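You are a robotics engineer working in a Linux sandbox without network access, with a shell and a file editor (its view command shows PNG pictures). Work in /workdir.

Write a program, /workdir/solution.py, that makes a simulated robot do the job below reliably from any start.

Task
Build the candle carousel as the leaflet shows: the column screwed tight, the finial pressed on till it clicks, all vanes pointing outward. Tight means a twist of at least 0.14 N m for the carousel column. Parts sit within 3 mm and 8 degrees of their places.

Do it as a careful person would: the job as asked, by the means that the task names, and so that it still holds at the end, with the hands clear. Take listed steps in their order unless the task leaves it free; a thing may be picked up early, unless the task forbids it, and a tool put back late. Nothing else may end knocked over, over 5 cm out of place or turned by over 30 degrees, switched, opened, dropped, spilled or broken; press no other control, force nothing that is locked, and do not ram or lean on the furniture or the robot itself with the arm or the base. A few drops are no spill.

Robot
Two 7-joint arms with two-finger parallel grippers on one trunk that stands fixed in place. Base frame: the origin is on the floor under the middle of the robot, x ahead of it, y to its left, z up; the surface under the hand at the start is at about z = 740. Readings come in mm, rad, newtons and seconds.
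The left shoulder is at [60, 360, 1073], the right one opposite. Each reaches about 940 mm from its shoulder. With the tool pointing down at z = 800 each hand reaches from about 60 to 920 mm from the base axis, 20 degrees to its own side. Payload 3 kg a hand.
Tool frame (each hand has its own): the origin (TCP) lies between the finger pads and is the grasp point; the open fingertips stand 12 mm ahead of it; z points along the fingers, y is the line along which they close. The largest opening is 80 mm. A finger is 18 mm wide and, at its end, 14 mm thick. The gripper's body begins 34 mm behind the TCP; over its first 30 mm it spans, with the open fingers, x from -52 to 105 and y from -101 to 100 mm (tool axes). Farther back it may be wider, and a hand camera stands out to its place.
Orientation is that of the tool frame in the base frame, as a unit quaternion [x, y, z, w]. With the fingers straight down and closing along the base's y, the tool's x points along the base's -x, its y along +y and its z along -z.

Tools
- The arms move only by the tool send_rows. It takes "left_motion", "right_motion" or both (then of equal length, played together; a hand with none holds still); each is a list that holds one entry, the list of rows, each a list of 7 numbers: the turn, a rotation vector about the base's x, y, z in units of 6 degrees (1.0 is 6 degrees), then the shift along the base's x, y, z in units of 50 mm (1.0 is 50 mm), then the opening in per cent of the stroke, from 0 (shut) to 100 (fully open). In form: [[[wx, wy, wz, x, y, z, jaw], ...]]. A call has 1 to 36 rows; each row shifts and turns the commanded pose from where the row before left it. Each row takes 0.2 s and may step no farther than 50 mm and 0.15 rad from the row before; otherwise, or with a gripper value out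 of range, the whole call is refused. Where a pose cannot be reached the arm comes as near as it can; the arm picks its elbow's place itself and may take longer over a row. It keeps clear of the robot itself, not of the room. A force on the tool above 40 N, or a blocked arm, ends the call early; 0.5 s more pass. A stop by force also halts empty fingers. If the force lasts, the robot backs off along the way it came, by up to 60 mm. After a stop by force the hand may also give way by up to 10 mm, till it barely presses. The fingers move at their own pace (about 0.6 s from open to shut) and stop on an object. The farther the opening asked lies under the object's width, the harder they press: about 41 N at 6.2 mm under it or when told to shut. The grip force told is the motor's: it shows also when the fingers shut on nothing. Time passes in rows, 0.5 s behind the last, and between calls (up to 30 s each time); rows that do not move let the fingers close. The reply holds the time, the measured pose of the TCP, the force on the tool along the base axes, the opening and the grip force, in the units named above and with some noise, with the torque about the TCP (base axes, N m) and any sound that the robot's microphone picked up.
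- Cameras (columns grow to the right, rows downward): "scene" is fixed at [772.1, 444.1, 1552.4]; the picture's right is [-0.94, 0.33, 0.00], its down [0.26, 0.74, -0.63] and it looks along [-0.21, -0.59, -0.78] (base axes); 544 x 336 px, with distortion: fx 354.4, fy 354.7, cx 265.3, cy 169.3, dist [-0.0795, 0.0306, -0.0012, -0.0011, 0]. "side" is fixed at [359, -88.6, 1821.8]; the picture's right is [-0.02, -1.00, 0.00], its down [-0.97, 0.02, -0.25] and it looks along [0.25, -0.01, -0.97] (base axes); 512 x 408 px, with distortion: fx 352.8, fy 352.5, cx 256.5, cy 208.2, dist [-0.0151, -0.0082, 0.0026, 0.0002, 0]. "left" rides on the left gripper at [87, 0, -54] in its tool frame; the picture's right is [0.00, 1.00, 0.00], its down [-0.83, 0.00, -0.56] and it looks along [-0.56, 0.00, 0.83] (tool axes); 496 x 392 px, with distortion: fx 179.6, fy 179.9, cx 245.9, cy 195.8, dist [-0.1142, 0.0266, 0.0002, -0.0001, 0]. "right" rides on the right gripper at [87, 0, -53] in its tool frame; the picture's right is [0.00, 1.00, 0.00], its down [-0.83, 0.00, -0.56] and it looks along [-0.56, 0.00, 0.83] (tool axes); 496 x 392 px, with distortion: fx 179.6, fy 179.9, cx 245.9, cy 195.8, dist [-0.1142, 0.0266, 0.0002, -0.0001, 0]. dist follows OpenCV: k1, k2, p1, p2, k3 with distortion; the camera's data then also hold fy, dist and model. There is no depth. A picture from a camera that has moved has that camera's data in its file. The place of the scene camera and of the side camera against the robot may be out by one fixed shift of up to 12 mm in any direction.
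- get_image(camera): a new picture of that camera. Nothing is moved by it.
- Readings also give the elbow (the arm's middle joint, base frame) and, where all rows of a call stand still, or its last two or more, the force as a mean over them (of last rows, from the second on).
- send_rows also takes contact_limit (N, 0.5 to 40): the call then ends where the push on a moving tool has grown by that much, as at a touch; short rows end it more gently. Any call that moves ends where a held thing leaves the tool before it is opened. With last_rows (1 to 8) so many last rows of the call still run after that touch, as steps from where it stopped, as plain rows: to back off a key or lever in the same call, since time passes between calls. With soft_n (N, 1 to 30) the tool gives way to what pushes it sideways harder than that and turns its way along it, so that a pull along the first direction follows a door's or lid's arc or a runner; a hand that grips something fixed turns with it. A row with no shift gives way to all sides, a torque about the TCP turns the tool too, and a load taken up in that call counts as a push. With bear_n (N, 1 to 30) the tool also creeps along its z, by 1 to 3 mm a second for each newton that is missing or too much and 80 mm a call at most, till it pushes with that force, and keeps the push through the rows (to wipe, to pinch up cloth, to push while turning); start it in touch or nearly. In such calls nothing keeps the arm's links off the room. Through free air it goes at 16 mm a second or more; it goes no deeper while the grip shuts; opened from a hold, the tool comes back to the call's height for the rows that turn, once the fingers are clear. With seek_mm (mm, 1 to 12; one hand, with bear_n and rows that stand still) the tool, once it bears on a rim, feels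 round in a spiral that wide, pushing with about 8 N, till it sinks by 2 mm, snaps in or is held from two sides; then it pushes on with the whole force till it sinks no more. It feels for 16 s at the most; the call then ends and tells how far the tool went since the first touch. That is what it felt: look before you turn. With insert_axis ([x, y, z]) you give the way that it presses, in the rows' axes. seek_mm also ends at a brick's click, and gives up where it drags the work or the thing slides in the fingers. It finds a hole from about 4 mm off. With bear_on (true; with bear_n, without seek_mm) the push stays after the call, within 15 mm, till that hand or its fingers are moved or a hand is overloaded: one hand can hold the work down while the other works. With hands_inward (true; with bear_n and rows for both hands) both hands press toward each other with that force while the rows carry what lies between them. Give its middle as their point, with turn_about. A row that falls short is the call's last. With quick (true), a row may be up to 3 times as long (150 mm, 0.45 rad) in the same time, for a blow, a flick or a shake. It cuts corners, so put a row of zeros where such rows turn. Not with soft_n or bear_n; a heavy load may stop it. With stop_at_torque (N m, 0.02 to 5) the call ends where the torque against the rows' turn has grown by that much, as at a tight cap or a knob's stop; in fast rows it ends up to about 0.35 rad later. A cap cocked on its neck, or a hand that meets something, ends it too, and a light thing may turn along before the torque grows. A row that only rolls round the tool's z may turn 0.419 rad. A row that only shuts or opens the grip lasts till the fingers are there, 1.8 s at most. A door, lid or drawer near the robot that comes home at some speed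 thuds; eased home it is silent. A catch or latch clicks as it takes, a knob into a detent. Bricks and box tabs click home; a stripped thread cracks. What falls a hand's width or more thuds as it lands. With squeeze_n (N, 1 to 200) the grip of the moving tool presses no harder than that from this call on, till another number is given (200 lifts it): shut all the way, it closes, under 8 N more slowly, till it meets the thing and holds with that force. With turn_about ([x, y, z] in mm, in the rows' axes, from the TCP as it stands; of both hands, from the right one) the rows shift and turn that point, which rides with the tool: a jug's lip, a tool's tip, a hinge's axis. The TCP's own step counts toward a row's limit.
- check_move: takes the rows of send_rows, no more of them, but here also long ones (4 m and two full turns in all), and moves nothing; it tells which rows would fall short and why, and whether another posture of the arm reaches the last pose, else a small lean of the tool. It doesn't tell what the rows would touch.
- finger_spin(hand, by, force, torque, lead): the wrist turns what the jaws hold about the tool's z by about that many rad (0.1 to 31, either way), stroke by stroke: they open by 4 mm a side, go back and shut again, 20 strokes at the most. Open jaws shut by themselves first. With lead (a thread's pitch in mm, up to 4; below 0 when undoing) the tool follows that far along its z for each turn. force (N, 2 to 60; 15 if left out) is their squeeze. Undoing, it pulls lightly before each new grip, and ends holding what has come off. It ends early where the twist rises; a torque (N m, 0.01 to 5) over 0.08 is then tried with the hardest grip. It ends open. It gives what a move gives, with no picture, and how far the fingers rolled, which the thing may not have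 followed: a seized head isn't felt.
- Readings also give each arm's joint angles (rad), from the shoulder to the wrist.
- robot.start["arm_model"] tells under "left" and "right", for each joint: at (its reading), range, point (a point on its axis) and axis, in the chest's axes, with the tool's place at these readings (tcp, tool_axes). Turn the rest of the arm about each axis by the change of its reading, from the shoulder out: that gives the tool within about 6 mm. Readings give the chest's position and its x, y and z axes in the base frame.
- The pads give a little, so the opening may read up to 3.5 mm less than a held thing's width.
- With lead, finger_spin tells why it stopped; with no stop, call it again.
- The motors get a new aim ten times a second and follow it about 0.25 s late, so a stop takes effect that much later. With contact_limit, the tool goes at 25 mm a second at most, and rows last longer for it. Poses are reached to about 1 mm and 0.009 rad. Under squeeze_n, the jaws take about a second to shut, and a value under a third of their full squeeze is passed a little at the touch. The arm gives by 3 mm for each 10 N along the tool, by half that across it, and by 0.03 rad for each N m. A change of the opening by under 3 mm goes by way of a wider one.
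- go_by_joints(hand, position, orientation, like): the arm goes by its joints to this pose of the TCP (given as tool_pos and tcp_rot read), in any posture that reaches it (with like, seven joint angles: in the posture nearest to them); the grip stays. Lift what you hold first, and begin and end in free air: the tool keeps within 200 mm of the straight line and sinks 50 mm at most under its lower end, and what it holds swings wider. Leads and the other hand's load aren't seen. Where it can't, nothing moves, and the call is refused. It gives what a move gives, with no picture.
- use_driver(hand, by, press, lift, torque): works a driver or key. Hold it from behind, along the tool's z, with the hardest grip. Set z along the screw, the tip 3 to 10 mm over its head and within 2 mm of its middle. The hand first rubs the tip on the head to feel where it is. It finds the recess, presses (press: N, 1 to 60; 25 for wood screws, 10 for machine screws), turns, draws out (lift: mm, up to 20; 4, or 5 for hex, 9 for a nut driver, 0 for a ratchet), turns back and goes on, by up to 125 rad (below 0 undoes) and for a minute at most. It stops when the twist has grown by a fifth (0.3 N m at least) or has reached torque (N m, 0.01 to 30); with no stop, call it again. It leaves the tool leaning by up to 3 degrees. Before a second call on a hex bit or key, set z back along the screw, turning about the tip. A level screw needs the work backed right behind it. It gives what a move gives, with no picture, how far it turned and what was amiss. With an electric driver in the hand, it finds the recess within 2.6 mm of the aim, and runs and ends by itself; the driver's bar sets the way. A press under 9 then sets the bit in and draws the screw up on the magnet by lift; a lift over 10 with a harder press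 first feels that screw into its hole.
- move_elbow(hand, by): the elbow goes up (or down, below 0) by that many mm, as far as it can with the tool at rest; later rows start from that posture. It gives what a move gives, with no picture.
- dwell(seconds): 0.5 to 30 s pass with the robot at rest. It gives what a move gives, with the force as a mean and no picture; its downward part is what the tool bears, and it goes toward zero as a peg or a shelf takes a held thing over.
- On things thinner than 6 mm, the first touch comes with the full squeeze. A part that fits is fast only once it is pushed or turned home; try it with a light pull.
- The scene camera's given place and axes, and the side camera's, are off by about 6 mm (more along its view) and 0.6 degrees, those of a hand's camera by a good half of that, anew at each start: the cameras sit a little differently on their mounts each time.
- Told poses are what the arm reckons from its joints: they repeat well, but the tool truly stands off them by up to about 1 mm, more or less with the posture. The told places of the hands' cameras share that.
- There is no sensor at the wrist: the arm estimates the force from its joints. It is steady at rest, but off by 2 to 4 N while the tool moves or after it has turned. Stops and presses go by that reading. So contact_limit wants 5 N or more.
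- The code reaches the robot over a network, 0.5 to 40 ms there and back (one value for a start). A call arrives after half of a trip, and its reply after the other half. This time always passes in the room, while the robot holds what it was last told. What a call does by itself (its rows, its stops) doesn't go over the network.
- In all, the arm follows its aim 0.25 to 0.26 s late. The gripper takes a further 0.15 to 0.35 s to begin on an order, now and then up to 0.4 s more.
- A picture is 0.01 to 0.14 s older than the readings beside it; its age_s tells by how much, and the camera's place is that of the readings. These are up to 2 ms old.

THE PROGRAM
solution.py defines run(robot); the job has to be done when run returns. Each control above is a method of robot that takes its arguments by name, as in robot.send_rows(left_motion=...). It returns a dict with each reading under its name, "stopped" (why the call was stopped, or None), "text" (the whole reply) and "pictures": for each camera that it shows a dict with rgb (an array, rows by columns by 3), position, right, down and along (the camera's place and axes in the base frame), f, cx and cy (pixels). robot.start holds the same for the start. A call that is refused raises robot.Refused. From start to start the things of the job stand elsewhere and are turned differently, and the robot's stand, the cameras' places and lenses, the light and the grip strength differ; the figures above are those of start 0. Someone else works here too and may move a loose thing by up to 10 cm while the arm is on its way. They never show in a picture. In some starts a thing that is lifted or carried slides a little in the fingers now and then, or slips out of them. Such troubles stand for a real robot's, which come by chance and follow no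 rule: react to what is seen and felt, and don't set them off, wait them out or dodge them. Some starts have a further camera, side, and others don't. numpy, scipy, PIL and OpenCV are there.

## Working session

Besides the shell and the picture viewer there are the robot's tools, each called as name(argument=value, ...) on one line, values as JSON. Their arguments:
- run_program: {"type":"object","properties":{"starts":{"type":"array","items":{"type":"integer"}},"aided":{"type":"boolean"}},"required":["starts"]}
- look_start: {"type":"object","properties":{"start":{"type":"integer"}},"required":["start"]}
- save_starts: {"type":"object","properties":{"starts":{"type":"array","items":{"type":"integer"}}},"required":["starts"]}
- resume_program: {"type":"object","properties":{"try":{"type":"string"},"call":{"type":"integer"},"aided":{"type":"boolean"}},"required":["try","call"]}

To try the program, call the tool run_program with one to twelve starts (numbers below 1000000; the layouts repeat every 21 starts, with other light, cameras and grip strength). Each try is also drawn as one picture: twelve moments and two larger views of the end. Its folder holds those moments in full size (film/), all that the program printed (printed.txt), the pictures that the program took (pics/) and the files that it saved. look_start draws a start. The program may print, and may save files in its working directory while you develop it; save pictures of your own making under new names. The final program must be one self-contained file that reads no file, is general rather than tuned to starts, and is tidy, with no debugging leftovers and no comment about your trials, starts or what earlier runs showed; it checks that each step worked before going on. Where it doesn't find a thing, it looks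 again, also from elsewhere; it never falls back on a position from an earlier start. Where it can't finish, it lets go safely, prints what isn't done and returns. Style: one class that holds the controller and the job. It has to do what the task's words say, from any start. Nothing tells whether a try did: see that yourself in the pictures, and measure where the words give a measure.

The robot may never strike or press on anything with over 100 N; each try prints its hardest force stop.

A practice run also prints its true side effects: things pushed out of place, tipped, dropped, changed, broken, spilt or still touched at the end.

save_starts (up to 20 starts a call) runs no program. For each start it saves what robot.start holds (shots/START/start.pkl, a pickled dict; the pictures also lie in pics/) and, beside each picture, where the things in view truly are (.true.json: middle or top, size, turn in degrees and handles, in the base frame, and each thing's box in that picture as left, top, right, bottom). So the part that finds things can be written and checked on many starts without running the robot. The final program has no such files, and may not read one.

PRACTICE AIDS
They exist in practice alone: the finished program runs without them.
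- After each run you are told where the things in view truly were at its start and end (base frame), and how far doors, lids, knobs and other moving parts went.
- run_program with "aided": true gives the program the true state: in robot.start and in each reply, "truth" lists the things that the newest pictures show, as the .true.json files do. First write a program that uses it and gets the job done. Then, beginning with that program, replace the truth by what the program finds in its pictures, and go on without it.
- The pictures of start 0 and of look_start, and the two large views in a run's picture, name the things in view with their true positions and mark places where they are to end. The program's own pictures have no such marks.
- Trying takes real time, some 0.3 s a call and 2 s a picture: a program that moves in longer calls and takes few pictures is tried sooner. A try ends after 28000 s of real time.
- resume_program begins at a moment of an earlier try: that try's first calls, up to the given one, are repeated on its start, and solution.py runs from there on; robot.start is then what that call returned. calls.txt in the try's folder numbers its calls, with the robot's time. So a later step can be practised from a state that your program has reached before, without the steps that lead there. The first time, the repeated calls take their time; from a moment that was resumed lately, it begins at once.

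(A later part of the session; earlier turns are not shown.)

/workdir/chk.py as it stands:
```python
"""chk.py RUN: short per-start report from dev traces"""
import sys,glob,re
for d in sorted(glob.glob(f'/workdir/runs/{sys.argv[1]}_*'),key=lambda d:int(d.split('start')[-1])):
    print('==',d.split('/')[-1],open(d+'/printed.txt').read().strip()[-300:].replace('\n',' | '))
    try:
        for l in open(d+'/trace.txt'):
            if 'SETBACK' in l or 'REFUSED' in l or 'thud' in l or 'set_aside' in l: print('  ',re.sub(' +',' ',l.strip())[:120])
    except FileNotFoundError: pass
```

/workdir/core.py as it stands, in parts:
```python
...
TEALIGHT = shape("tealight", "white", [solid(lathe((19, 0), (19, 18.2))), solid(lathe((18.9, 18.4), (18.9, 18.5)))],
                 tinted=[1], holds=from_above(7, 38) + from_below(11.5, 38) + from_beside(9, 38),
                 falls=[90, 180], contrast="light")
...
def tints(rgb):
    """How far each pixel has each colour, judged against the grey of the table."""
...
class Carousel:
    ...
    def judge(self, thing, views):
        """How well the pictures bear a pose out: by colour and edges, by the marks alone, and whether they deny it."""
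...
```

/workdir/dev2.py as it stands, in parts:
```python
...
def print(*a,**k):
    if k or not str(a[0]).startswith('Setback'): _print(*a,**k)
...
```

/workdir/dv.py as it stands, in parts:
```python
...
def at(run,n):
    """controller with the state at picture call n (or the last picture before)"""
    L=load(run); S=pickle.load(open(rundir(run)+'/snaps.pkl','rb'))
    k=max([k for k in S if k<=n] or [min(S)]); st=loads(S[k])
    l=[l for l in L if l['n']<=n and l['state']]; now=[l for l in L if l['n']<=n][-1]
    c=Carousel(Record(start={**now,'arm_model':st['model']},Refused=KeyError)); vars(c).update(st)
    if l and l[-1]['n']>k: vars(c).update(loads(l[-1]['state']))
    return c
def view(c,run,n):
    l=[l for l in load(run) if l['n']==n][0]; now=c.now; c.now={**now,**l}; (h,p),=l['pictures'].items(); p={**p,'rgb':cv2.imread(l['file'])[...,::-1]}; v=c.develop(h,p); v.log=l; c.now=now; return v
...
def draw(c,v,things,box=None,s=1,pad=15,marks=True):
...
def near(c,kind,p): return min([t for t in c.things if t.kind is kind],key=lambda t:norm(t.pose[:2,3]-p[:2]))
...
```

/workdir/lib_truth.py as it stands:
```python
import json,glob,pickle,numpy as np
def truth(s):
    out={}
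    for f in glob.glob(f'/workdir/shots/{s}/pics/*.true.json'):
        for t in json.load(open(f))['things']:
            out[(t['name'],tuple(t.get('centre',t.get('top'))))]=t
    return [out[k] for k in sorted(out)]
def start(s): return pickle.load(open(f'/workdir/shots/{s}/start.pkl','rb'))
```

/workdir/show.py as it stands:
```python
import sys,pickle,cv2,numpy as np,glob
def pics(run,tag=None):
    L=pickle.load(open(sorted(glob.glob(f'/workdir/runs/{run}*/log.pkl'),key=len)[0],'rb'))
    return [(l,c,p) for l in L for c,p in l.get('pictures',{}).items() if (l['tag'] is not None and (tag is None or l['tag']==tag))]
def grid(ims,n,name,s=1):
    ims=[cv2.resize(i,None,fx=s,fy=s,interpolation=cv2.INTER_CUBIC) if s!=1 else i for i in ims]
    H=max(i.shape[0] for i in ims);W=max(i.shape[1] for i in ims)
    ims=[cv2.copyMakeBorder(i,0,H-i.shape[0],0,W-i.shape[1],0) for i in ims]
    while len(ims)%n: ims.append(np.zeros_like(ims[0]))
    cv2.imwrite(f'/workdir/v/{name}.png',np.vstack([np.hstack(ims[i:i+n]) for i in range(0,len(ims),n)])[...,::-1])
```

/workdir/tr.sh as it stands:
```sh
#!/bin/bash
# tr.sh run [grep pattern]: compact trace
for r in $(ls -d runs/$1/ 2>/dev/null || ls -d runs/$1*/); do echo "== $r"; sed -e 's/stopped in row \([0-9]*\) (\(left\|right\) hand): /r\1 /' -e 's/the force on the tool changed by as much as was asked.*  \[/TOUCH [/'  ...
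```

run_program(starts=[60,71,25,46,67,50,88,92,96,81], aided=true)

```text
start 60: the program ran to its end; ended at 1283 s after 907 calls; force stops 0; side effects: none; picture: runs/031_start60/film.png
truly, at the start (base frame, mm): carousel base middle [663.0, -253.0, 758.0], turned -90.0 degrees; tealight holder middle [849.0, 64.0, 746.0], turned -175.0 degrees; tall tealight middle [387.0, -186.0, 749.0], turned -78.0 degrees; tealight holder middle [597.0, 120.0, 746.0], turned 51.0 degrees; tall tealight middle [502.0, -159.0, 749.0], turned -12.0 degrees; tealight holder middle [400.0, -23.0, 746.0], turned -13.0 degrees; tall tealight middle [676.0, -89.0, 749.0], turned -127.0 degrees; vane hub middle [445.0, -528.0, 762.0], turned -178.0 degrees; blue vane middle [882.0, -510.0, 751.0], turned -44.0 degrees; blue vane middle [545.0, -452.0, 751.0], turned 167.0 degrees; blue vane middle [508.0, -292.0, 751.0], turned -33.0 degrees; blue vane middle [636.0, -584.0, 751.0], turned 109.0 degrees; blue vane middle [773.0, -323.0, 751.0], turned 89.0 degrees; blue vane middle [753.0, -600.0, 763.0], turned 23.0 degrees; carousel column middle [576.0, -503.0, 811.0], turned 146.0 degrees; red finial middle [469.0, -449.0, 758.0], turned 68.0 degrees
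truly, at the end (base frame, mm): carousel base middle [662.0, -252.0, 758.0], turned -91.0 degrees; tealight holder middle [633.0, -303.0, 766.0], turned -105.0 degrees; tall tealight middle [633.0, -302.0, 772.0], turned -82.0 degrees; tealight holder middle [634.0, -202.0, 766.0], turned 62.0 degrees; tall tealight middle [634.0, -203.0, 772.0], turned -14.0 degrees; tealight holder middle [720.0, -253.0, 766.0], turned -18.0 degrees; tall tealight middle [720.0, -254.0, 772.0], turned -128.0 degrees; vane hub middle [662.0, -252.0, 903.0], turned -90.0 degrees; blue vane middle [662.0, -189.0, 902.0], turned 90.0 degrees; blue vane middle [662.0, -315.0, 902.0], turned -90.0 degrees; blue vane middle [607.0, -283.0, 902.0], turned -150.0 degrees; blue vane middle [717.0, -221.0, 902.0], turned 30.0 degrees; blue vane middle [716.0, -284.0, 902.0], turned -30.0 degrees; blue vane middle [607.0, -220.0, 902.0], turned 150.0 degrees; carousel column middle [662.0, -252.0, 835.0], turned 140.0 degrees; red finial middle [662.0, -252.0, 936.0], turned 132.0 degrees
The carousel is built.

start 71: the program ran to its end; ended at 1805 s after 1343 calls; force stops 0; side effects: none; picture: runs/031_start71/film.png
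truly, at the start (base frame, mm): carousel base middle [774.0, -52.0, 758.0], turned 176.0 degrees; tealight holder middle [530.0, 15.0, 746.0], turned 20.0 degrees; tall tealight middle [636.0, 45.0, 749.0], turned -180.0 degrees; tealight holder middle [830.0, 92.0, 746.0], turned -179.0 degrees; tall tealight middle [529.0, 191.0, 749.0], turned -67.0 degrees; tealight holder middle [506.0, -130.0, 746.0], turned -111.0 degrees; tall tealight middle [688.0, 192.0, 749.0], turned 147.0 degrees; vane hub middle [619.0, -285.0, 762.0], turned -87.0 degrees; blue vane middle [623.0, -399.0, 751.0], turned -138.0 degrees; blue vane middle [653.0, -166.0, 751.0], turned -95.0 degrees; blue vane middle [697.0, -585.0, 751.0], turned 66.0 degrees; blue vane middle [925.0, -497.0, 751.0], turned -52.0 degrees; blue vane middle [813.0, -475.0, 757.0], turned 46.0 degrees; blue vane middle [628.0, -565.0, 751.0], turned -92.0 degrees; carousel column middle [430.0, -222.0, 811.0], turned -171.0 degrees; red finial middle [499.0, -364.0, 758.0], turned -176.0 degrees
truly, at the end (base frame, mm): carousel base middle [774.0, -51.0, 758.0], turned 172.0 degrees; tealight holder middle [729.0, -16.0, 766.0], turned 14.0 degrees; tall tealight middle [829.0, -29.0, 772.0], turned -159.0 degrees; tealight holder middle [829.0, -29.0, 766.0], turned 138.0 degrees; tall tealight middle [766.0, -109.0, 772.0], turned -67.0 degrees; tealight holder middle [766.0, -109.0, 766.0], turned -121.0 degrees; tall tealight middle [729.0, -17.0, 772.0], turned 128.0 degrees; vane hub middle [775.0, -52.0, 903.0], turned -7.0 degrees; blue vane middle [737.0, -102.0, 902.0], turned -127.0 degrees; blue vane middle [799.0, -110.0, 901.0], turned -67.0 degrees; blue vane middle [812.0, -1.0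, 902.0], turned 53.0 degrees; blue vane middle [750.0, 6.0, 902.0], turned 113.0 degrees; blue vane middle [712.0, -44.0, 902.0], turned 173.0 degrees; blue vane middle [837.0, -59.0, 902.0], turned -7.0 degrees; carousel column middle [774.0, -51.0, 835.0], turned 175.0 degrees; red finial middle [775.0, -52.0, 936.0], turned -112.0 degrees
The carousel is built.

start 25: the program ran to its end; ended at 1489 s after 1016 calls; force stops 0; side effects: none; picture: runs/031_start25/film.png
truly, at the start (base frame, mm): carousel base middle [687.0, -200.0, 758.0], turned -90.0 degrees; tealight holder middle [528.0, -136.0, 746.0], turned 155.0 degrees; tall tealight middle [818.0, -116.0, 749.0], turned -19.0 degrees; tealight holder middle [494.0, -228.0, 746.0], turned 31.0 degrees; tall tealight middle [716.0, -32.0, 749.0], turned 9.0 degrees; tealight holder middle [597.0, 35.0, 746.0], turned -138.0 degrees; tall tealight middle [737.0, 98.0, 749.0], turned -97.0 degrees; vane hub middle [627.0, -365.0, 762.0], turned -89.0 degrees; blue vane middle [804.0, -635.0, 751.0], turned -102.0 degrees; blue vane middle [828.0, -336.0, 751.0], turned -32.0 degrees; blue vane middle [928.0, -472.0, 751.0], turned -22.0 degrees; blue vane middle [429.0, -525.0, 751.0], turned 146.0 degrees; blue vane middle [536.0, -666.0, 751.0], turned -179.0 degrees; blue vane middle [814.0, -499.0, 765.0], turned -88.0 degrees; carousel column middle [533.0, -347.0, 811.0], turned -30.0 degrees; red finial middle [472.0, -366.0, 758.0], turned -54.0 degrees
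truly, at the end (base frame, mm): carousel base middle [687.0, -201.0, 758.0], turned -98.0 degrees; tealight holder middle [744.0, -209.0, 766.0], turned 149.0 degrees; tall tealight middle [745.0, -209.0, 772.0], turned -38.0 degrees; tealight holder middle [665.0, -147.0, 766.0], turned 25.0 degrees; tall tealight middle [665.0, -148.0, 772.0], turned -7.0 degrees; tealight holder middle [652.0, -247.0, 766.0], turned -137.0 degrees; tall tealight middle [652.0, -248.0, 772.0], turned -132.0 degrees; vane hub middle [687.0, -201.0, 903.0], turned -39.0 degrees; blue vane middle [746.0, -178.0, 902.0], turned 21.0 degrees; blue vane middle [678.0, -263.0, 902.0], turned -99.0 degrees; blue vane middle [638.0, -162.0, 902.0], turned 142.0 degrees; blue vane middle [737.0, -240.0, 902.0], turned -39.0 degrees; blue vane middle [697.0, -139.0, 902.0], turned 81.0 degrees; blue vane middle [628.0, -224.0, 902.0], turned -159.0 degrees; carousel column middle [687.0, -201.0, 835.0], turned -39.0 degrees; red finial middle [687.0, -201.0, 936.0], turned 0.0 degrees
The carousel is built.

start 46: the program ran to its end; ended at 1322 s after 984 calls; force stops 0; side effects: none; picture: runs/031_start46/film.png
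truly, at the start (base frame, mm): carousel base middle [687.0, -200.0, 758.0], turned -90.0 degrees; tealight holder middle [528.0, -136.0, 746.0], turned 155.0 degrees; tall tealight middle [818.0, -116.0, 749.0], turned -19.0 degrees; tealight holder middle [494.0, -228.0, 746.0], turned 31.0 degrees; tall tealight middle [716.0, -32.0, 749.0], turned 9.0 degrees; tealight holder middle [597.0, 35.0, 746.0], turned -138.0 degrees; tall tealight middle [737.0, 98.0, 749.0], turned -97.0 degrees; vane hub middle [627.0, -365.0, 762.0], turned -89.0 degrees; blue vane middle [804.0, -635.0, 751.0], turned -102.0 degrees; blue vane middle [828.0, -336.0, 751.0], turned -32.0 degrees; blue vane middle [928.0, -472.0, 751.0], turned -22.0 degrees; blue vane middle [429.0, -525.0, 751.0], turned 146.0 degrees; blue vane middle [536.0, -666.0, 751.0], turned -179.0 degrees; blue vane middle [814.0, -499.0, 765.0], turned -88.0 degrees; carousel column middle [533.0, -347.0, 811.0], turned -30.0 degrees; red finial middle [472.0, -366.0, 758.0], turned -54.0 degrees
truly, at the end (base frame, mm): carousel base middle [685.0, -202.0, 758.0], turned -92.0 degrees; tealight holder middle [743.0, -204.0, 766.0], turned 152.0 degrees; tall tealight middle [743.0, -203.0, 772.0], turned -13.0 degrees; tealight holder middle [658.0, -151.0, 766.0], turned 37.0 degrees; tall tealight middle [657.0, -151.0, 772.0], turned 8.0 degrees; tealight holder middle [655.0, -251.0, 766.0], turned -139.0 degrees; tall tealight middle [655.0, -250.0, 772.0], turned -56.0 degrees; vane hub middle [685.0, -202.0, 903.0], turned -31.0 degrees; blue vane middle [741.0, -172.0, 902.0], turned 29.0 degrees; blue vane middle [684.0, -265.0, 902.0], turned -91.0 degrees; blue vane middle [631.0,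 -169.0, 902.0], turned 149.0 degrees; blue vane middle [739.0, -235.0, 902.0], turned -31.0 degrees; blue vane middle [687.0, -139.0, 902.0], turned 89.0 degrees; blue vane middle [630.0, -233.0, 902.0], turned -151.0 degrees; carousel column middle [685.0, -202.0, 835.0], turned -31.0 degrees; red finial middle [685.0, -202.0, 936.0], turned -4.0 degrees
The carousel is built.

start 67: the program ran to its end; ended at 1258 s after 903 calls; force stops 0; side effects: none; picture: runs/031_start67/film.png
truly, at the start (base frame, mm): carousel base middle [687.0, -200.0, 758.0], turned -90.0 degrees; tealight holder middle [528.0, -136.0, 746.0], turned 155.0 degrees; tall tealight middle [818.0, -116.0, 749.0], turned -19.0 degrees; tealight holder middle [494.0, -228.0, 746.0], turned 31.0 degrees; tall tealight middle [716.0, -32.0, 749.0], turned 9.0 degrees; tealight holder middle [597.0, 35.0, 746.0], turned -138.0 degrees; tall tealight middle [737.0, 98.0, 749.0], turned -97.0 degrees; vane hub middle [627.0, -365.0, 762.0], turned -89.0 degrees; blue vane middle [804.0, -635.0, 751.0], turned -102.0 degrees; blue vane middle [828.0, -336.0, 751.0], turned -32.0 degrees; blue vane middle [928.0, -472.0, 751.0], turned -22.0 degrees; blue vane middle [429.0, -525.0, 751.0], turned 146.0 degrees; blue vane middle [536.0, -666.0, 751.0], turned -179.0 degrees; blue vane middle [814.0, -499.0, 765.0], turned -88.0 degrees; carousel column middle [533.0, -347.0, 811.0], turned -30.0 degrees; red finial middle [472.0, -366.0, 758.0], turned -54.0 degrees
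truly, at the end (base frame, mm): carousel base middle [687.0, -201.0, 758.0], turned -94.0 degrees; tealight holder middle [744.0, -205.0, 766.0], turned 157.0 degrees; tall tealight middle [743.0, -205.0, 772.0], turned -32.0 degrees; tealight holder middle [662.0, -149.0, 766.0], turned 24.0 degrees; tall tealight middle [661.0, -149.0, 772.0], turned 3.0 degrees; tealight holder middle [654.0, -249.0, 766.0], turned -133.0 degrees; tall tealight middle [654.0, -250.0, 772.0], turned -41.0 degrees; vane hub middle [687.0, -201.0, 903.0], turned -33.0 degrees; blue vane middle [743.0, -173.0, 902.0], turned 27.0 degrees; blue vane middle [683.0, -264.0, 902.0], turned -93.0 degrees; blue vane middle [634.0, -166.0, 902.0], turned 147.0 degrees; blue vane middle [739.0, -236.0, 902.0], turned -33.0 degrees; blue vane middle [690.0, -138.0, 902.0], turned 87.0 degrees; blue vane middle [630.0, -229.0, 901.0], turned -153.0 degrees; carousel column middle [687.0, -201.0, 835.0], turned -38.0 degrees; red finial middle [687.0, -201.0, 936.0], turned 11.0 degrees
The carousel is built.

start 50: the program ran to its end; ended at 1439 s after 1004 calls; force stops 0; side effects: none; picture: runs/031_start50/film.png
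truly, at the start (base frame, mm): carousel base middle [774.0, -52.0, 758.0], turned 176.0 degrees; tealight holder middle [530.0, 15.0, 746.0], turned 20.0 degrees; tall tealight middle [636.0, 45.0, 749.0], turned -180.0 degrees; tealight holder middle [830.0, 92.0, 746.0], turned -179.0 degrees; tall tealight middle [529.0, 191.0, 749.0], turned -67.0 degrees; tealight holder middle [506.0, -130.0, 746.0], turned -111.0 degrees; tall tealight middle [688.0, 192.0, 749.0], turned 147.0 degrees; vane hub middle [619.0, -285.0, 762.0], turned -87.0 degrees; blue vane middle [624.0, -399.0, 751.0], turned -138.0 degrees; blue vane middle [653.0, -166.0, 751.0], turned -95.0 degrees; blue vane middle [697.0, -585.0, 751.0], turned 66.0 degrees; blue vane middle [925.0, -497.0, 751.0], turned -52.0 degrees; blue vane middle [813.0, -475.0, 757.0], turned 46.0 degrees; blue vane middle [629.0, -565.0, 751.0], turned -92.0 degrees; carousel column middle [430.0, -222.0, 811.0], turned -171.0 degrees; red finial middle [499.0, -364.0, 758.0], turned -176.0 degrees
truly, at the end (base frame, mm): carousel base middle [774.0, -51.0, 758.0], turned 155.0 degrees; tealight holder middle [741.0, -4.0, 766.0], turned -3.0 degrees; tall tealight middle [832.0, -46.0, 772.0], turned -166.0 degrees; tealight holder middle [832.0, -46.0, 766.0], turned 169.0 degrees; tall tealight middle [749.0, -104.0, 772.0], turned -89.0 degrees; tealight holder middle [750.0, -104.0, 766.0], turned -141.0 degrees; tall tealight middle [741.0, -4.0, 772.0], turned 133.0 degrees; vane hub middle [774.0, -52.0, 903.0], turned -24.0 degrees; blue vane middle [723.0, -89.0, 902.0], turned -144.0 degrees; blue vane middle [781.0, -114.0, 902.0], turned -84.0 degrees; blue vane middle [825.0, -14.0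, 902.0], turned 36.0 degrees; blue vane middle [767.0, 11.0, 902.0], turned 96.0 degrees; blue vane middle [716.0, -26.0, 902.0], turned 156.0 degrees; blue vane middle [832.0, -77.0, 901.0], turned -24.0 degrees; carousel column middle [774.0, -51.0, 835.0], turned 162.0 degrees; red finial middle [774.0, -52.0, 936.0], turned -110.0 degrees
The carousel is built.

start 88: the program ran to its end; ended at 1180 s after 869 calls; force stops 0; side effects: none; picture: runs/031_start88/film.png
truly, at the start (base frame, mm): carousel base middle [687.0, -200.0, 758.0], turned -90.0 degrees; tealight holder middle [528.0, -136.0, 746.0], turned 155.0 degrees; tall tealight middle [818.0, -116.0, 749.0], turned -19.0 degrees; tealight holder middle [494.0, -228.0, 746.0], turned 31.0 degrees; tall tealight middle [716.0, -32.0, 749.0], turned 9.0 degrees; tealight holder middle [597.0, 35.0, 746.0], turned -138.0 degrees; tall tealight middle [737.0, 98.0, 749.0], turned -97.0 degrees; vane hub middle [627.0, -365.0, 762.0], turned -89.0 degrees; blue vane middle [804.0, -635.0, 751.0], turned -102.0 degrees; blue vane middle [828.0, -336.0, 751.0], turned -32.0 degrees; blue vane middle [928.0, -472.0, 751.0], turned -22.0 degrees; blue vane middle [429.0, -525.0, 751.0], turned 146.0 degrees; blue vane middle [536.0, -666.0, 751.0], turned -179.0 degrees; blue vane middle [814.0, -499.0, 765.0], turned -88.0 degrees; carousel column middle [533.0, -347.0, 811.0], turned -30.0 degrees; red finial middle [472.0, -366.0, 758.0], turned -54.0 degrees
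truly, at the end (base frame, mm): carousel base middle [688.0, -203.0, 758.0], turned -92.0 degrees; tealight holder middle [746.0, -205.0, 766.0], turned 155.0 degrees; tall tealight middle [745.0, -205.0, 772.0], turned -29.0 degrees; tealight holder middle [661.0, -152.0, 766.0], turned 20.0 degrees; tall tealight middle [661.0, -152.0, 772.0], turned -3.0 degrees; tealight holder middle [657.0, -251.0, 766.0], turned -140.0 degrees; tall tealight middle [657.0, -251.0, 772.0], turned -36.0 degrees; vane hub middle [688.0, -203.0, 903.0], turned -31.0 degrees; blue vane middle [744.0, -173.0, 902.0], turned 29.0 degrees; blue vane middle [686.0, -266.0, 902.0], turned -91.0 degrees; blue vane middle [634.0, -170.0, 902.0], turned 149.0 degrees; blue vane middle [742.0, -235.0, 901.0], turned -31.0 degrees; blue vane middle [690.0, -140.0, 902.0], turned 89.0 degrees; blue vane middle [633.0, -233.0, 902.0], turned -151.0 degrees; carousel column middle [688.0, -203.0, 835.0], turned -32.0 degrees; red finial middle [688.0, -203.0, 936.0], turned 0.0 degrees
The carousel is built.

start 92: the program ran to its end; ended at 1671 s after 1318 calls; force stops 0; side effects: none; picture: runs/031_start92/film.png
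truly, at the start (base frame, mm): carousel base middle [774.0, -52.0, 758.0], turned 176.0 degrees; tealight holder middle [530.0, 15.0, 746.0], turned 20.0 degrees; tall tealight middle [636.0, 45.0, 749.0], turned -180.0 degrees; tealight holder middle [830.0, 92.0, 746.0], turned -179.0 degrees; tall tealight middle [529.0, 191.0, 749.0], turned -67.0 degrees; tealight holder middle [506.0, -130.0, 746.0], turned -111.0 degrees; tall tealight middle [688.0, 192.0, 749.0], turned 147.0 degrees; vane hub middle [619.0, -285.0, 762.0], turned -87.0 degrees; blue vane middle [623.0, -399.0, 751.0], turned -138.0 degrees; blue vane middle [653.0, -166.0, 751.0], turned -95.0 degrees; blue vane middle [697.0, -585.0, 751.0], turned 66.0 degrees; blue vane middle [925.0, -497.0, 751.0], turned -52.0 degrees; blue vane middle [813.0, -475.0, 757.0], turned 46.0 degrees; blue vane middle [628.0, -565.0, 751.0], turned -92.0 degrees; carousel column middle [430.0, -222.0, 811.0], turned -171.0 degrees; red finial middle [499.0, -364.0, 758.0], turned -176.0 degrees
truly, at the end (base frame, mm): carousel base middle [772.0, -51.0, 758.0], turned 169.0 degrees; tealight holder middle [827.0, -32.0, 766.0], turned 46.0 degrees; tall tealight middle [761.0, -107.0, 772.0], turned 164.0 degrees; tealight holder middle [761.0, -108.0, 766.0], turned 114.0 degrees; tall tealight middle [728.0, -13.0, 772.0], turned -86.0 degrees; tealight holder middle [728.0, -12.0, 766.0], turned -113.0 degrees; tall tealight middle [827.0, -31.0, 772.0], turned 115.0 degrees; vane hub middle [772.0, -51.0, 903.0], turned -9.0 degrees; blue vane middle [731.0, -100.0, 902.0], turned -129.0 degrees; blue vane middle [794.0, -110.0, 902.0], turned -69.0 degrees; blue vane middle [812.0, -3.0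, 902.0], turned 51.0 degrees; blue vane middle [750.0, 8.0, 902.0], turned 111.0 degrees; blue vane middle [709.0, -41.0, 902.0], turned 170.0 degrees; blue vane middle [834.0, -62.0, 902.0], turned -9.0 degrees; carousel column middle [772.0, -51.0, 835.0], turned 171.0 degrees; red finial middle [772.0, -51.0, 936.0], turned -105.0 degrees
The carousel is built.

start 96: the program ran to its end; ended at 1233 s after 909 calls; force stops 0; side effects: none; picture: runs/031_start96/film.png
truly, at the start (base frame, mm): carousel base middle [652.0, -123.0, 758.0], turned -92.0 degrees; tealight holder middle [600.0, 20.0, 746.0], turned -150.0 degrees; tall tealight middle [744.0, 26.0, 749.0], turned 25.0 degrees; tealight holder middle [480.0, -110.0, 746.0], turned -16.0 degrees; tall tealight middle [816.0, -11.0, 749.0], turned 23.0 degrees; tealight holder middle [864.0, 92.0, 746.0], turned -129.0 degrees; tall tealight middle [740.0, 205.0, 749.0], turned 145.0 degrees; vane hub middle [623.0, -298.0, 762.0], turned -170.0 degrees; blue vane middle [391.0, -297.0, 751.0], turned -155.0 degrees; blue vane middle [772.0, -341.0, 765.0], turned -90.0 degrees; blue vane middle [815.0, -135.0, 751.0], turned -130.0 degrees; blue vane middle [661.0, -540.0, 751.0], turned -49.0 degrees; blue vane middle [505.0, -344.0, 751.0], turned 136.0 degrees; blue vane middle [920.0, -494.0, 751.0], turned -126.0 degrees; carousel column middle [570.0, -464.0, 811.0], turned 147.0 degrees; red finial middle [563.0, -530.0, 758.0], turned 82.0 degrees
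truly, at the end (base frame, mm): carousel base middle [651.0, -123.0, 758.0], turned -94.0 degrees; tealight holder middle [708.0, -127.0, 766.0], turned -161.0 degrees; tall tealight middle [626.0, -70.0, 772.0], turned 20.0 degrees; tealight holder middle [625.0, -71.0, 766.0], turned -25.0 degrees; tall tealight middle [708.0, -126.0, 772.0], turned -47.0 degrees; tealight holder middle [619.0, -171.0, 766.0], turned -108.0 degrees; tall tealight middle [619.0, -171.0, 772.0], turned 140.0 degrees; vane hub middle [650.0, -123.0, 903.0], turned -94.0 degrees; blue vane middle [703.0, -158.0, 902.0], turned -34.0 degrees; blue vane middle [594.0, -151.0, 902.0], turned -154.0 degrees; blue vane middle [707.0, -95.0, 902.0], turned 26.0 degrees; blue vane middle [655.0, -60.0, 901.0], turned 86.0 degrees; blue vane middle [646.0, -186.0, 902.0], turned -94.0 degrees; blue vane middle [598.0, -88.0, 902.0], turned 146.0 degrees; carousel column middle [651.0, -123.0, 835.0], turned 138.0 degrees; red finial middle [650.0, -123.0, 936.0], turned 150.0 degrees
The carousel is built.

start 81: the program ran to its end; ended at 1266 s after 875 calls; force stops 0; side effects: none; picture: runs/031_start81/film.png
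truly, at the start (base frame, mm): carousel base middle [663.0, -253.0, 758.0], turned -90.0 degrees; tealight holder middle [849.0, 64.0, 746.0], turned -175.0 degrees; tall tealight middle [387.0, -186.0, 749.0], turned -78.0 degrees; tealight holder middle [597.0, 120.0, 746.0], turned 51.0 degrees; tall tealight middle [502.0, -159.0, 749.0], turned -12.0 degrees; tealight holder middle [400.0, -23.0, 746.0], turned -13.0 degrees; tall tealight middle [676.0, -89.0, 749.0], turned -127.0 degrees; vane hub middle [445.0, -528.0, 762.0], turned -178.0 degrees; blue vane middle [882.0, -510.0, 751.0], turned -44.0 degrees; blue vane middle [545.0, -452.0, 751.0], turned 167.0 degrees; blue vane middle [508.0, -292.0, 751.0], turned -33.0 degrees; blue vane middle [636.0, -584.0, 751.0], turned 109.0 degrees; blue vane middle [773.0, -323.0, 751.0], turned 89.0 degrees; blue vane middle [753.0, -600.0, 763.0], turned 23.0 degrees; carousel column middle [576.0, -503.0, 811.0], turned 146.0 degrees; red finial middle [469.0, -449.0, 758.0], turned 68.0 degrees
truly, at the end (base frame, mm): carousel base middle [663.0, -255.0, 758.0], turned -91.0 degrees; tealight holder middle [635.0, -205.0, 766.0], turned -137.0 degrees; tall tealight middle [633.0, -305.0, 772.0], turned -88.0 degrees; tealight holder middle [633.0, -305.0, 766.0], turned 43.0 degrees; tall tealight middle [635.0, -206.0, 772.0], turned -11.0 degrees; tealight holder middle [721.0, -256.0, 766.0], turned -22.0 degrees; tall tealight middle [721.0, -256.0, 772.0], turned -133.0 degrees; vane hub middle [664.0, -256.0, 903.0], turned -90.0 degrees; blue vane middle [664.0, -193.0, 902.0], turned 90.0 degrees; blue vane middle [663.0, -319.0, 902.0], turned -90.0 degrees; blue vane middle [609.0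, -287.0, 902.0], turned -150.0 degrees; blue vane middle [718.0, -224.0, 902.0], turned 30.0 degrees; blue vane middle [718.0, -288.0, 901.0], turned -30.0 degrees; blue vane middle [609.0, -224.0, 902.0], turned 150.0 degrees; carousel column middle [663.0, -255.0, 835.0], turned 138.0 degrees; red finial middle [664.0, -256.0, 936.0], turned 128.0 degrees
The carousel is built.
```

```bash
cd /workdir
python3 chk.py 031 2>&1 | cut -c1-170
```

```text
== 031_start25 The carousel is built.
   16 22 set_aside vane[ 829 -337 751]
   190 276 SETBACK the fingers don't get round the tealight
   214 320 SETBACK the fingers don't get round the tealight
   238 361 SETBACK the fingers don't get round the tealight
   271 420 SETBACK the fingers don't get round the tealight
   296 461 SETBACK the fingers don't get round the tealight
   320 500 SETBACK the fingers don't get round the tealight
   346 543 SETBACK the fingers don't get round the tealight
   918 1304 set_aside vane[ 929 -473 751]
   935 1369 SETBACK a vane had to be laid elsewhere first
== 031_start46 The carousel is built.
   20 50 set_aside vane[ 828 -336 751]
   95 188 SETBACK the holder isn't where it was
   704 912 SETBACK the vane has slid too far in the fingers
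   848 1110 set_aside vane[ 928 -472 751]
   868 1180 SETBACK a vane had to be laid elsewhere first
== 031_start50 The carousel is built.
   20 56 set_aside vane[ 653 -167 751]
   470 622 ! go_by_joints stopped (right hand): the held thing left the tool; the commanded pose is now the measured thud [
   470 622 SETBACK the vane slipped out
   748 997 set_aside vane[ 925 -498 751]
   765 1056 SETBACK a vane had to be laid elsewhere first
   785 1093 SETBACK the vane slipped out
   863 1198 set_aside vane[ 813 -476 756]
   884 1258 SETBACK a vane had to be laid elsewhere first
   918 1309 SETBACK the vane slipped out
== 031_start60 The carousel is built.
   20 57 set_aside vane[ 774 -323 751]
   36 99 set_aside vane[ 884 -509 749]
   89 212 SETBACK the holder isn't where it was
   813 1127 set_aside vane[ 754 -601 762]
   833 1175 SETBACK a vane had to be laid elsewhere first
== 031_start67 The carousel is built.
   27 63 set_aside vane[ 828 -337 751]
   811 1076 set_aside vane[ 927 -471 751]
   828 1147 SETBACK a vane had to be laid elsewhere first
== 031_start71 The carousel is built.
   20 58 set_aside vane[ 653 -167 751]
   47 107 SETBACK the holder isn't where it was
   147 238 SETBACK the tealight isn't where it was
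   156 258 SETBACK the tealight isn't where it was
   507 688 SETBACK the vane has slid too far in the fingers
   744 947 SETBACK the vane doesn't go into its place
   847 1066 SETBACK the vane has slid too far in the fingers
   1004 1275 SETBACK the vane slipped out
   1145 1468 set_aside vane[ 925 -498 751]
   1162 1532 SETBACK a vane had to be laid elsewhere first
   1237 1638 set_aside vane[ 813 -476 757]
   1258 1691 SETBACK a vane had to be laid elsewhere first
== 031_start81 The carousel is built.
   21 57 set_aside vane[ 773 -324 751]
   38 104 set_aside vane[ 882 -511 751]
   781 1109 set_aside vane[ 754 -601 764]
   801 1158 SETBACK a vane had to be laid elsewhere first
== 031_start88 The carousel is built.
   16 22 set_aside vane[ 829 -337 751]
   358 462 SETBACK the hub slipped out
   777 1000 set_aside vane[ 929 -473 751]
   794 1071 SETBACK a vane had to be laid elsewhere first
== 031_start92 The carousel is built.
   20 57 set_aside vane[ 653 -166 751]
   42 101 SETBACK the holder isn't where it was
   527 671 ! go_by_joints stopped (right hand): the held thing left the tool; the commanded pose is now the measured thud [
   527 671 SETBACK the vane slipped out
   1016 1212 SETBACK the vane doesn't go into its place
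   1094 1317 set_aside vane[ 925 -497 751]
   1111 1377 SETBACK a vane had to be laid elsewhere first
   1185 1481 set_aside vane[ 813 -476 757]
   1206 1536 SETBACK a vane had to be laid elsewhere first
== 031_start96 The carousel is built.
   16 21 set_aside vane[ 815 -135 751]
   121 180 SETBACK the tealight isn't where it was
   747 960 set_aside vane[ 920 -495 751]
   757 1001 SETBACK the grip on the vane is 0 mm wide
   763 1011 set_aside vane[ 953 -521 751]
   783 1067 SETBACK a vane had to be laid elsewhere first
```

```bash
cd /workdir && ./tr.sh 031_start25 . 170 | awk '($1>=165 && $1<=215) || ($1>=346 && $1<=375)'; ./tr.sh 031_start71 . 170 | awk '$1>=625 && $1<=745' | grep -v settled
```

```text
 166 245 hold right 0.63 op 37.0 off [-0.2 0. 1.1] [0. -0.4 -0. ] err [1.7 -0.1 0.3] tilt 0/0
 166 245 locate holder 3 0.85/0.84 moved [-0.2 -0.1 0. ] err [1.1 -0.2 1.2] tilt 0/0
 169 249 settled [0.2 0.3 -0.2]
 170 251 pressed True short [-0.2 -0.2 5.9] z 768.6 F [-0.3, 0.8, -0.4]
 171 251 hold right 0.88 op 37.0 off [-0.3 0. 0.6] [0. -1.6 0. ] err [1.6 -0.4 0.6] tilt 1/0
 171 251 confirm right tealight
 176 255 locate base 2 0.92/0.93 moved [-0. -0.2 -0.1] err [1.3 -0.5 0.6] tilt 0/0
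 176 255 locate tealight 2 0.99/0.99 moved [-0.1 -0.2 0.1] err [2. -0.5 0.2] tilt 1/0
 176 255 mount tealight
 176 255 take right tealight[738 98 758] ('top', 0.0, 1, -14)2.6
 179 265 locate tealight 1 0.67/0.67 moved [1.9 -0.3 -0. ] err [2.6 -0.7 0.5] tilt 0/0
 183 270 MISSED tealight 2 0.44/0.20 moved [0. 0. 0.] err [2.6 -0.7 0.5] tilt 0/0
 185 271 locate tealight 1 0.62/0.62 moved [-0.2 0.4 -0. ] err [2.3 -0.3 0.4] tilt 0/0
 189 275 MISSED tealight 2 0.44/0.25 moved [0. 0. 0.] err [2.3 -0.3 0.4] tilt 0/0
 190 276 SETBACK the fingers don't get round the tealight
 192 279 mount tealight
 192 279 search tealight[739 98 758]
 198 293 -> tealight[737 97 758] 2 0.84 err [-0.3 -0.5 0.4] tilt 0/0
 199 302 take right tealight[737 97 758] ('top', 0.0, 1, -14)2.6
 203 309 locate tealight 1 0.69/0.69 moved [3. 0. -0.] err [2.7 -0.5 0.4] tilt 0/0
 207 313 MISSED tealight 2 0.45/0.21 moved [0. 0. 0.] err [2.7 -0.5 0.4] tilt 0/0
 209 315 locate tealight 1 0.62/0.62 moved [0. -0. -0.] err [2.8 -0.5 0.3] tilt 0/0
 213 319 MISSED tealight 2 0.42/0.22 moved [0. 0. 0.] err [2.8 -0.5 0.3] tilt 0/0
 214 320 SETBACK the fingers don't get round the tealight
 346 543 SETBACK the fingers don't get round the tealight
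 348 545 survey
 365 571 vane[929 -473 751] 0.88 vane[537 -667 751] 0.83 vane[815 -501 765] 0.86 vane[509 105 751] 0.86 vane[430 -526 751] 0.85 vane[805 -637 751] 0.79
 365 571 mount tealight
 365 571 take right tealight[738 97 758] ('top', 0.0, 1, 7)-0.1
 368 589 locate tealight 1 0.96/0.96 moved [-0.6 -0.6 -0. ] err [-0. -1.3 0.5] tilt 0/0
 372 593 locate tealight 2 0.69/0.46 moved [-0. -0.3 0. ] err [-0.1 -1.5 0.5] tilt 0/0
 374 597 insert right tealight
 626 845 insert right vane
 634 853 hold right 0.60 op 11.3 off [0.3 0. -4.3] [-0. -0.2 0.1] err [-4.1 0.6 -2.5] tilt 1/3
 634 853 locate hub 3 0.83/0.84 moved [2. -0.2 0.1] err [0.5 -0.2 -0.5] tilt 2/2
 634 853 locate hub 3 0.83/0.84 moved [0. 0. 0.] err [0.5 -0.1 -0.5] tilt 2/2
 641 862 pressed True short [-0.3 0.5 12.7] z 890.5 F [-0.3, 1.0, -0.8]
 642 862 hold right 0.08 op 11.3 off [0.3 0. -4.3] [-0. -0.2 0.1] err [-3.7 0.7 -1.8] tilt 2/4
 644 863 hold right 0.07 op 11.3 off [0.3 0. -4.3] [-0. -0.2 0.1] err [-4.1 -0.2 -2.8] tilt 2/4
 647 867 pressed True short [-0.3 0.2 12.6] z 890.4 F [1.0, -1.5, 0.1]
 648 867 hold right 0.08 op 11.3 off [0.3 0. -4.3] [-0. -0.2 0.1] err [-4. 0.1 -2.8] tilt 2/3
 650 868 hold right 0.08 op 11.3 off [0.3 0. -4.3] [-0. -0.2 0.1] err [-4.1 0.1 -2.7] tilt 2/3
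 654 873 pressed True short [-0.2 0.7 12.5] z 890.3 F [-0.6, -0.8, 2.4]
 655 873 hold right 0.08 op 11.3 off [0.3 0. -4.3] [-0. -0.2 0.1] err [-3.6 -0.1 -3. ] tilt 2/3
 657 874 hold right 0.08 op 11.3 off [0.3 0. -4.3] [-0. -0.2 0.1] err [-3.7 -0.1 -2.6] tilt 2/3
 663 880 pressed True short [0.1 0.4 12.7] z 890.5 F [0.2, -0.8, 2.4]
 664 880 hold right 0.08 op 11.3 off [0.3 0. -4.3] [-0. -0.2 0.1] err [-3.2 0.1 -2.8] tilt 2/3
 666 881 hold right 0.08 op 11.3 off [0.3 0. -4.3] [-0. -0.2 0.1] err [-3.2 -0. -3. ] tilt 2/3
 668 885 pressed True short [0.4 0.2 12.5] z 890.3 F [0.9, 0.8, -0.7]
 669 885 hold right 0.09 op 11.3 off [0.3 0. -4.3] [-0. -0.2 0.1] err [-3.7 0.5 -2.9] tilt 1/3
 671 886 hold right 0.08 op 11.3 off [0.3 0. -4.3] [-0. -0.2 0.1] err [-3.4 0.3 -2.7] tilt 1/3
 678 890 hold right 0.61 op 11.3 off [0.4 0. -4.3] [-0. -0.3 0.1] err [-3.2 0.4 -2.1] tilt 2/3
 678 890 locate hub 3 0.78/0.78 moved [-0.6 -0.1 -0.1] err [-0.1 -0.2 -0.6] tilt 2/2
 678 890 locate hub 3 0.78/0.70 moved [-0.1 -0. -0.1] err [-0.2 -0.3 -0.7] tilt 2/2
 683 897 pressed True short [-0.5 -0.2 13.3] z 890.1 F [-1.6, -1.4, 1.5]
 684 897 hold right 0.10 op 11.3 off [0.4 0. -4.3] [-0. -0.3 0.1] err [-3.8 0.3 -2.8] tilt 2/4
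 686 898 hold right 0.10 op 11.3 off [0.4 0. -4.3] [-0. -0.3 0.1] err [-3. 0.7 -2.6] tilt 2/4
 688 901 pressed True short [0.2 0.6 13.2] z 890.0 F [-1.8, -1.2, -0.2]
 689 901 hold right 0.10 op 11.3 off [0.4 0. -4.3] [-0. -0.3 0.1] err [-3.9 1. -2.9] tilt 2/4
 691 902 hold right 0.10 op 11.3 off [0.4 0. -4.3] [-0. -0.3 0.1] err [-4.1 -0.1 -3. ] tilt 2/4
 693 905 pressed True short [-1.1 -0.3 13.4] z 890.2 F [-0.3, -1.3, 1.1]
 694 905 hold right 0.10 op 11.3 off [0.4 0. -4.3] [-0. -0.3 0.1] err [-4.1 0.2 -2.6] tilt 2/4
 696 906 hold right 0.09 op 11.3 off [0.4 0. -4.3] [-0. -0.3 0.1] err [-3.5 0.4 -2.6] tilt 2/4
 699 910 pressed True short [-0.3 0.4 13.2] z 890.0 F [-0.3, -1.5, 1.5]
 700 910 hold right 0.08 op 11.3 off [0.4 0. -4.3] [-0. -0.3 0.1] err [-3.3 0.1 -2.9] tilt 2/4
 702 911 hold right 0.09 op 11.3 off [0.4 0. -4.3] [-0. -0.3 0.1] err [-3.3 0.1 -2.3] tilt 2/4
 704 914 pressed True short [-0.5 0.3 13.2] z 890.1 F [1.1, 0.0, 2.0]
 705 914 hold right 0.11 op 11.3 off [0.4 0. -4.3] [-0. -0.3 0.1] err [-3.7 0.8 -3.2] tilt 2/5
 707 916 hold right 0.10 op 11.3 off [0.4 0. -4.3] [-0. -0.3 0.1] err [-3.1 0.5 -2.5] tilt 2/5
 714 919 hold right 0.57 op 11.3 off [0.4 0.1 -4.2] [-0.1 -0.4 0.2] err [-3.2 -0.8 -2.9] tilt 2/4
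 714 919 locate hub 3 0.81/0.83 moved [0.1 0.1 0.1] err [-0.1 -0.1 -0.6] tilt 2/2
 714 919 locate hub 3 0.81/0.79 moved [0. -0. 0.] err [-0.1 -0.1 -0.6] tilt 2/2
 718 926 pressed True short [-0.6 0.8 13.4] z 890.3 F [1.7, 1.0, 0.4]
 719 926 hold right 0.11 op 11.3 off [0.4 0.1 -4.2] [-0.1 -0.4 0.2] err [-3.4 0.3 -2.5] tilt 1/4
 721 927 hold right 0.10 op 11.3 off [0.4 0.1 -4.2] [-0.1 -0.4 0.2] err [-3.6 1.2 -2.2] tilt 1/4
 724 931 pressed True short [-0.6 -0.1 13.3] z 890.2 F [0.8, 0.2, 0.9]
 725 931 hold right 0.11 op 11.3 off [0.4 0.1 -4.2] [-0.1 -0.4 0.2] err [-3.3 0.3 -2.8] tilt 2/4
 727 932 hold right 0.11 op 11.3 off [0.4 0.1 -4.2] [-0.1 -0.4 0.2] err [-3.3 0.7 -2.1] tilt 2/4
 730 936 pressed True short [-0.3 0.5 13.4] z 890.3 F [-0.7, -3.8, 0.1]
 731 936 hold right 0.12 op 11.3 off [0.4 0.1 -4.2] [-0.1 -0.4 0.2] err [-3.6 0.4 -2.7] tilt 2/4
 733 937 hold right 0.11 op 11.3 off [0.4 0.1 -4.2] [-0.1 -0.4 0.2] err [-3.4 0.8 -2.6] tilt 2/4
 735 940 pressed True short [-0.6 0.4 13.3] z 890.2 F [-0.5, -1.0, 2.1]
 736 940 hold right 0.12 op 11.3 off [0.4 0.1 -4.2] [-0.1 -0.4 0.2] err [-3.7 1. -2.8] tilt 2/4
 738 942 hold right 0.11 op 11.3 off [0.4 0.1 -4.2] [-0.1 -0.4 0.2] err [-3.6 0.5 -2.2] tilt 2/4
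 740 944 pressed True short [-0. 0.2 13.6] z 890.5 F [-1.1, 0.1, 1.2]
 741 944 hold right 0.11 op 11.3 off [0.4 0.1 -4.2] [-0.1 -0.4 0.2] err [-3.1 0.3 -2.6] tilt 2/4
 743 945 hold right 0.11 op 11.3 off [0.4 0.1 -4.2] [-0.1 -0.4 0.2] err [-3.2 1. -3.3] tilt 2/4
 744 947 SETBACK the vane doesn't go into its place
 745 948 put_down right
```

```bash
cd /workdir && cat > a.py <<'E'
from dv import *
run='031_start25'
ims=[]
for n in (179,183,189,368,372):
    c=at(run,n); v=view(c,run,n); t=near(c,TEALIGHT,np.array([737,97]))
    ims+= [draw(c,v,[t],box=[148,140,348,340],s=2,marks=False)]
    tint=v.tints['light']; ims+=[cv2.resize(np.uint8(np.clip(np.dstack([tint]*3)*40+128-np.median(tint)*40,0,255))[140:340,148:348],None,fx=2,fy=2)]
    print(n,c.judge(t,[v]))
grid(ims,4,'a')
E
python3 a.py; sed -n 1,75p src/20_vision*; sed -n '/def tints/,/^$/p' src/07_optics*
```

```text
179 namespace(score=np.float32(0.56782037), colour=np.float32(0.61442375), marks=0.0, denied=np.False_)
183 namespace(score=np.float32(0.20452718), colour=np.float32(0.11499753), marks=0.0, denied=np.True_)
189 namespace(score=np.float32(0.25048995), colour=np.float32(0.14669394), marks=0.0, denied=np.True_)
368 namespace(score=np.float32(0.8197056), colour=np.float32(0.98747677), marks=0.0, denied=np.False_)
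372 namespace(score=np.float32(0.4189404), colour=np.float32(0.5652181), marks=0.0, denied=np.False_)

    # ------------------------------------------------------------------ vision

    def develop(self, hand, picture):
        """A picture with its camera's true place and with what may stand in its way."""
        axes = np.transpose([picture[key] for key in ("right", "down", "along")])
        tool = self.pose(hand)
        tool[:3, :3] = Rotation.from_matrix(axes @ CAMERA_MOUNT[:3, :3].T).as_matrix()
        other = OTHER[hand]
        blinds = [(tool, solid(box(*part.T), 100)) for part in gripper(self.opening(hand))[:5]]
        blinds += [(self.pose(other), solid(box(*part.T), 100)) for part in gripper(self.opening(other))]
        rgb = np.float32(picture["rgb"] / 255)
        return Record(hand=hand, rgb=rgb, tints=tints(rgb), tool=tool, blinds=blinds,
                      pose=tool @ self.camera[hand], dist=picture["dist"],
                      focal=np.array([picture["f"], picture["fy"]]), centre=np.array([picture["cx"], picture["cy"]]))

    def look(self, hand):
        return self.develop(hand, self.call("get_image", camera=hand)["pictures"][hand])

    def calibrate(self, hand, view):
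        """Find how the camera sits on its mount from where it sees the hand's own dark pads."""
        half = self.opening(hand) / 2
        sides = np.array([[1, 1, 1], [1, -1, 1]])[:, None]
        on = [(9, 7.5, -3), (9, 7.5, 2), (9, 7.5, 8), (9, 3, 8), (-6, 3, -4.5), (-6, 7, -4.5), (0, 7, -4.5)]
        beside = [(9, 11, -3), (9, 11, 2), (9, 11, 8), (9, 4, 13), (9, 7, 13), (-10, 4, -6.5), (-10, 7, -6.5)]
        trials = box(np.arange(-8, 9), np.arange(-8, 9), np.arange(-12, 13, 2))
        light = np.log(cv2.GaussianBlur(view.rgb.mean(2), (0, 0), 1) + 0.04)
        dark, bright = (sample(light, project(view, apply(view.tool, trials[:, None] + (
            (points + half * Y) * sides).reshape(-1, 3)))).mean(1) for points in (on, beside))
        edges = [((x, y, z), Y, X, X) for x, z in ((7.3, 11), (-9, -5.08)) for y in np.linspace(3.5, 7, 5)]
        edges += [((9, 9.3, z), Z, X, X) for z in np.linspace(-3, 7, 10)]
        edges = np.array(edges, float) + [half * Y, 0 * Y, 0 * Y, 0 * Y]
        edges = np.concatenate([edges, edges * [1, -1, 1]])
        pads = Record(contrast="table", solids=[], edges=edges, owner=np.zeros(len(edges)),
                      tinted=np.zeros(len(edges), bool), middle=np.zeros(3), fold=1)
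        seen = Record(kind=pads, pose=view.tool @ shift(trials[np.argmax(bright - dark)]))
        self.fit(seen, [Record(**{**vars(view), "blinds": []})], [9, 9, 9, 1e-5, 1e-5, 1e-5], (3, 2, 1.5, 1.5))
        self.camera[hand] = shift(-apply(inverse(view.tool), seen.pose[:3, 3])) @ self.camera[hand]

    def square_cameras(self, views, things):
        """Turn each camera about its pads until all views agree on where the things stand."""
        slopes, errors = [np.eye(6) * 60], [np.zeros(6)]
        for thing in things:
            pose, rows = thing.pose, []
            for view in views:
                self.fit(thing, [view], RESTING, (4, 2, 1.5))
                middle = apply(thing.pose, thing.kind.middle)
                ray = middle - view.pose[:3, 3]
                if self.judge(thing, [view]).score > 0.6 and unit(ray)[2] < -0.6:
                    swing = np.cross(view.tool[:3, :3].T, middle - view.tool[:3, 3])
                    swing = (swing - swing[:, 2:] * ray / ray[2])[:, :2].T
                    rows.append(np.c_[swing * (view.hand == "left"), swing * (view.hand == "right"), -middle[:2]])
                thing.pose = pose
            if rows:
                rows = np.vstack(rows - np.mean(rows, axis=0))
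                slopes.append(rows[:, :6])
                errors.append(rows[:, 6])
        slopes, errors = np.vstack(slopes), np.concatenate(errors)
        turns = least_squares(lambda x: slopes @ x / 400 - errors, np.zeros(6), loss="soft_l1", f_scale=0.5).x / 400
        for hand, rotation in zip(HANDS, turns.reshape(2, 3)):
            self.camera[hand] = turn(rotation) @ self.camera[hand]
        for view in views:
            view.pose = view.tool @ self.camera[view.hand]

    def blinds(self, view, ignored):
        return view.blinds + [(thing.pose, part) for thing in self.things if thing is not ignored
                              for part in thing.kind.solids]

    def in_sight(self, view, points, ignored=None):
        pixels = project(view, points)
        seen = np.all((pixels > 4) & (pixels < np.array(view.rgb.shape[1::-1]) - 5), 1)
        for pose, part in self.blinds(view, ignored):
            if seen.any():
                back = inverse(pose)
                seen[seen] = ~screened(apply(back, view.pose[:3, 3]), apply(back, points[seen]), part, 0.5)
def tints(rgb):
    """How far each pixel has each colour, judged against the grey of the table."""
    log = np.log(cv2.GaussianBlur(rgb, (0, 0), 0.6) + 0.025)
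    chroma = log[..., :2] - log[..., 1:]
    some = chroma[:320:4, ::4].reshape(-1, 2)
    grey = np.array([0.1, 0.09])
    for tolerance in (0.25, 0.15, 0.08, 0.08):
        grey = np.median(np.vstack([grey, some[norm(some - grey) < tolerance]]), axis=0)
    a, b = np.moveaxis(chroma - grey, -1, 0)
    light = log.mean(2)
    neutral = 1 - ramp(np.hypot(a, b), 0.12, 0.2)
    weight = neutral * (np.arange(len(rgb)) < 320)[:, None]
    for _ in range(3):
        total, count = (cv2.GaussianBlur(cv2.resize(layer, None, fx=0.125, fy=0.125, interpolation=cv2.INTER_AREA),
                                         (0, 0), 6)
                        for layer in (weight * light, weight))
        glow = light - cv2.resize(total / (count + 1e-9), light.shape[::-1])
        weight = weight * (1.02 - ramp(np.abs(glow), 0.1, 0.25))
    return {"blue": ramp(0.15 * ramp(-glow, 0.4, 1.0) - b, 0.08, 0.28), "red": ramp(a - 2 * np.abs(b), 0.1, 0.35),
            "pale": ramp(b, 0.09, 0.2) * ramp(b - 1.2 * a, -0.05, 0.05) * ramp(a, -0.05, 0.02),
            "brown": ramp(np.minimum(a, 1.5 * b), 0.06, 0.16) * ramp(1.6 * a - b, -0.05, 0.1),
            "white": neutral * ramp(glow, 0.06, 0.22), "table": neutral * ramp(glow, -1.2, -0.8),
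            "light": 4 * light - 3 * ramp(np.hypot(a, b), 0.4, 0.6)}
```

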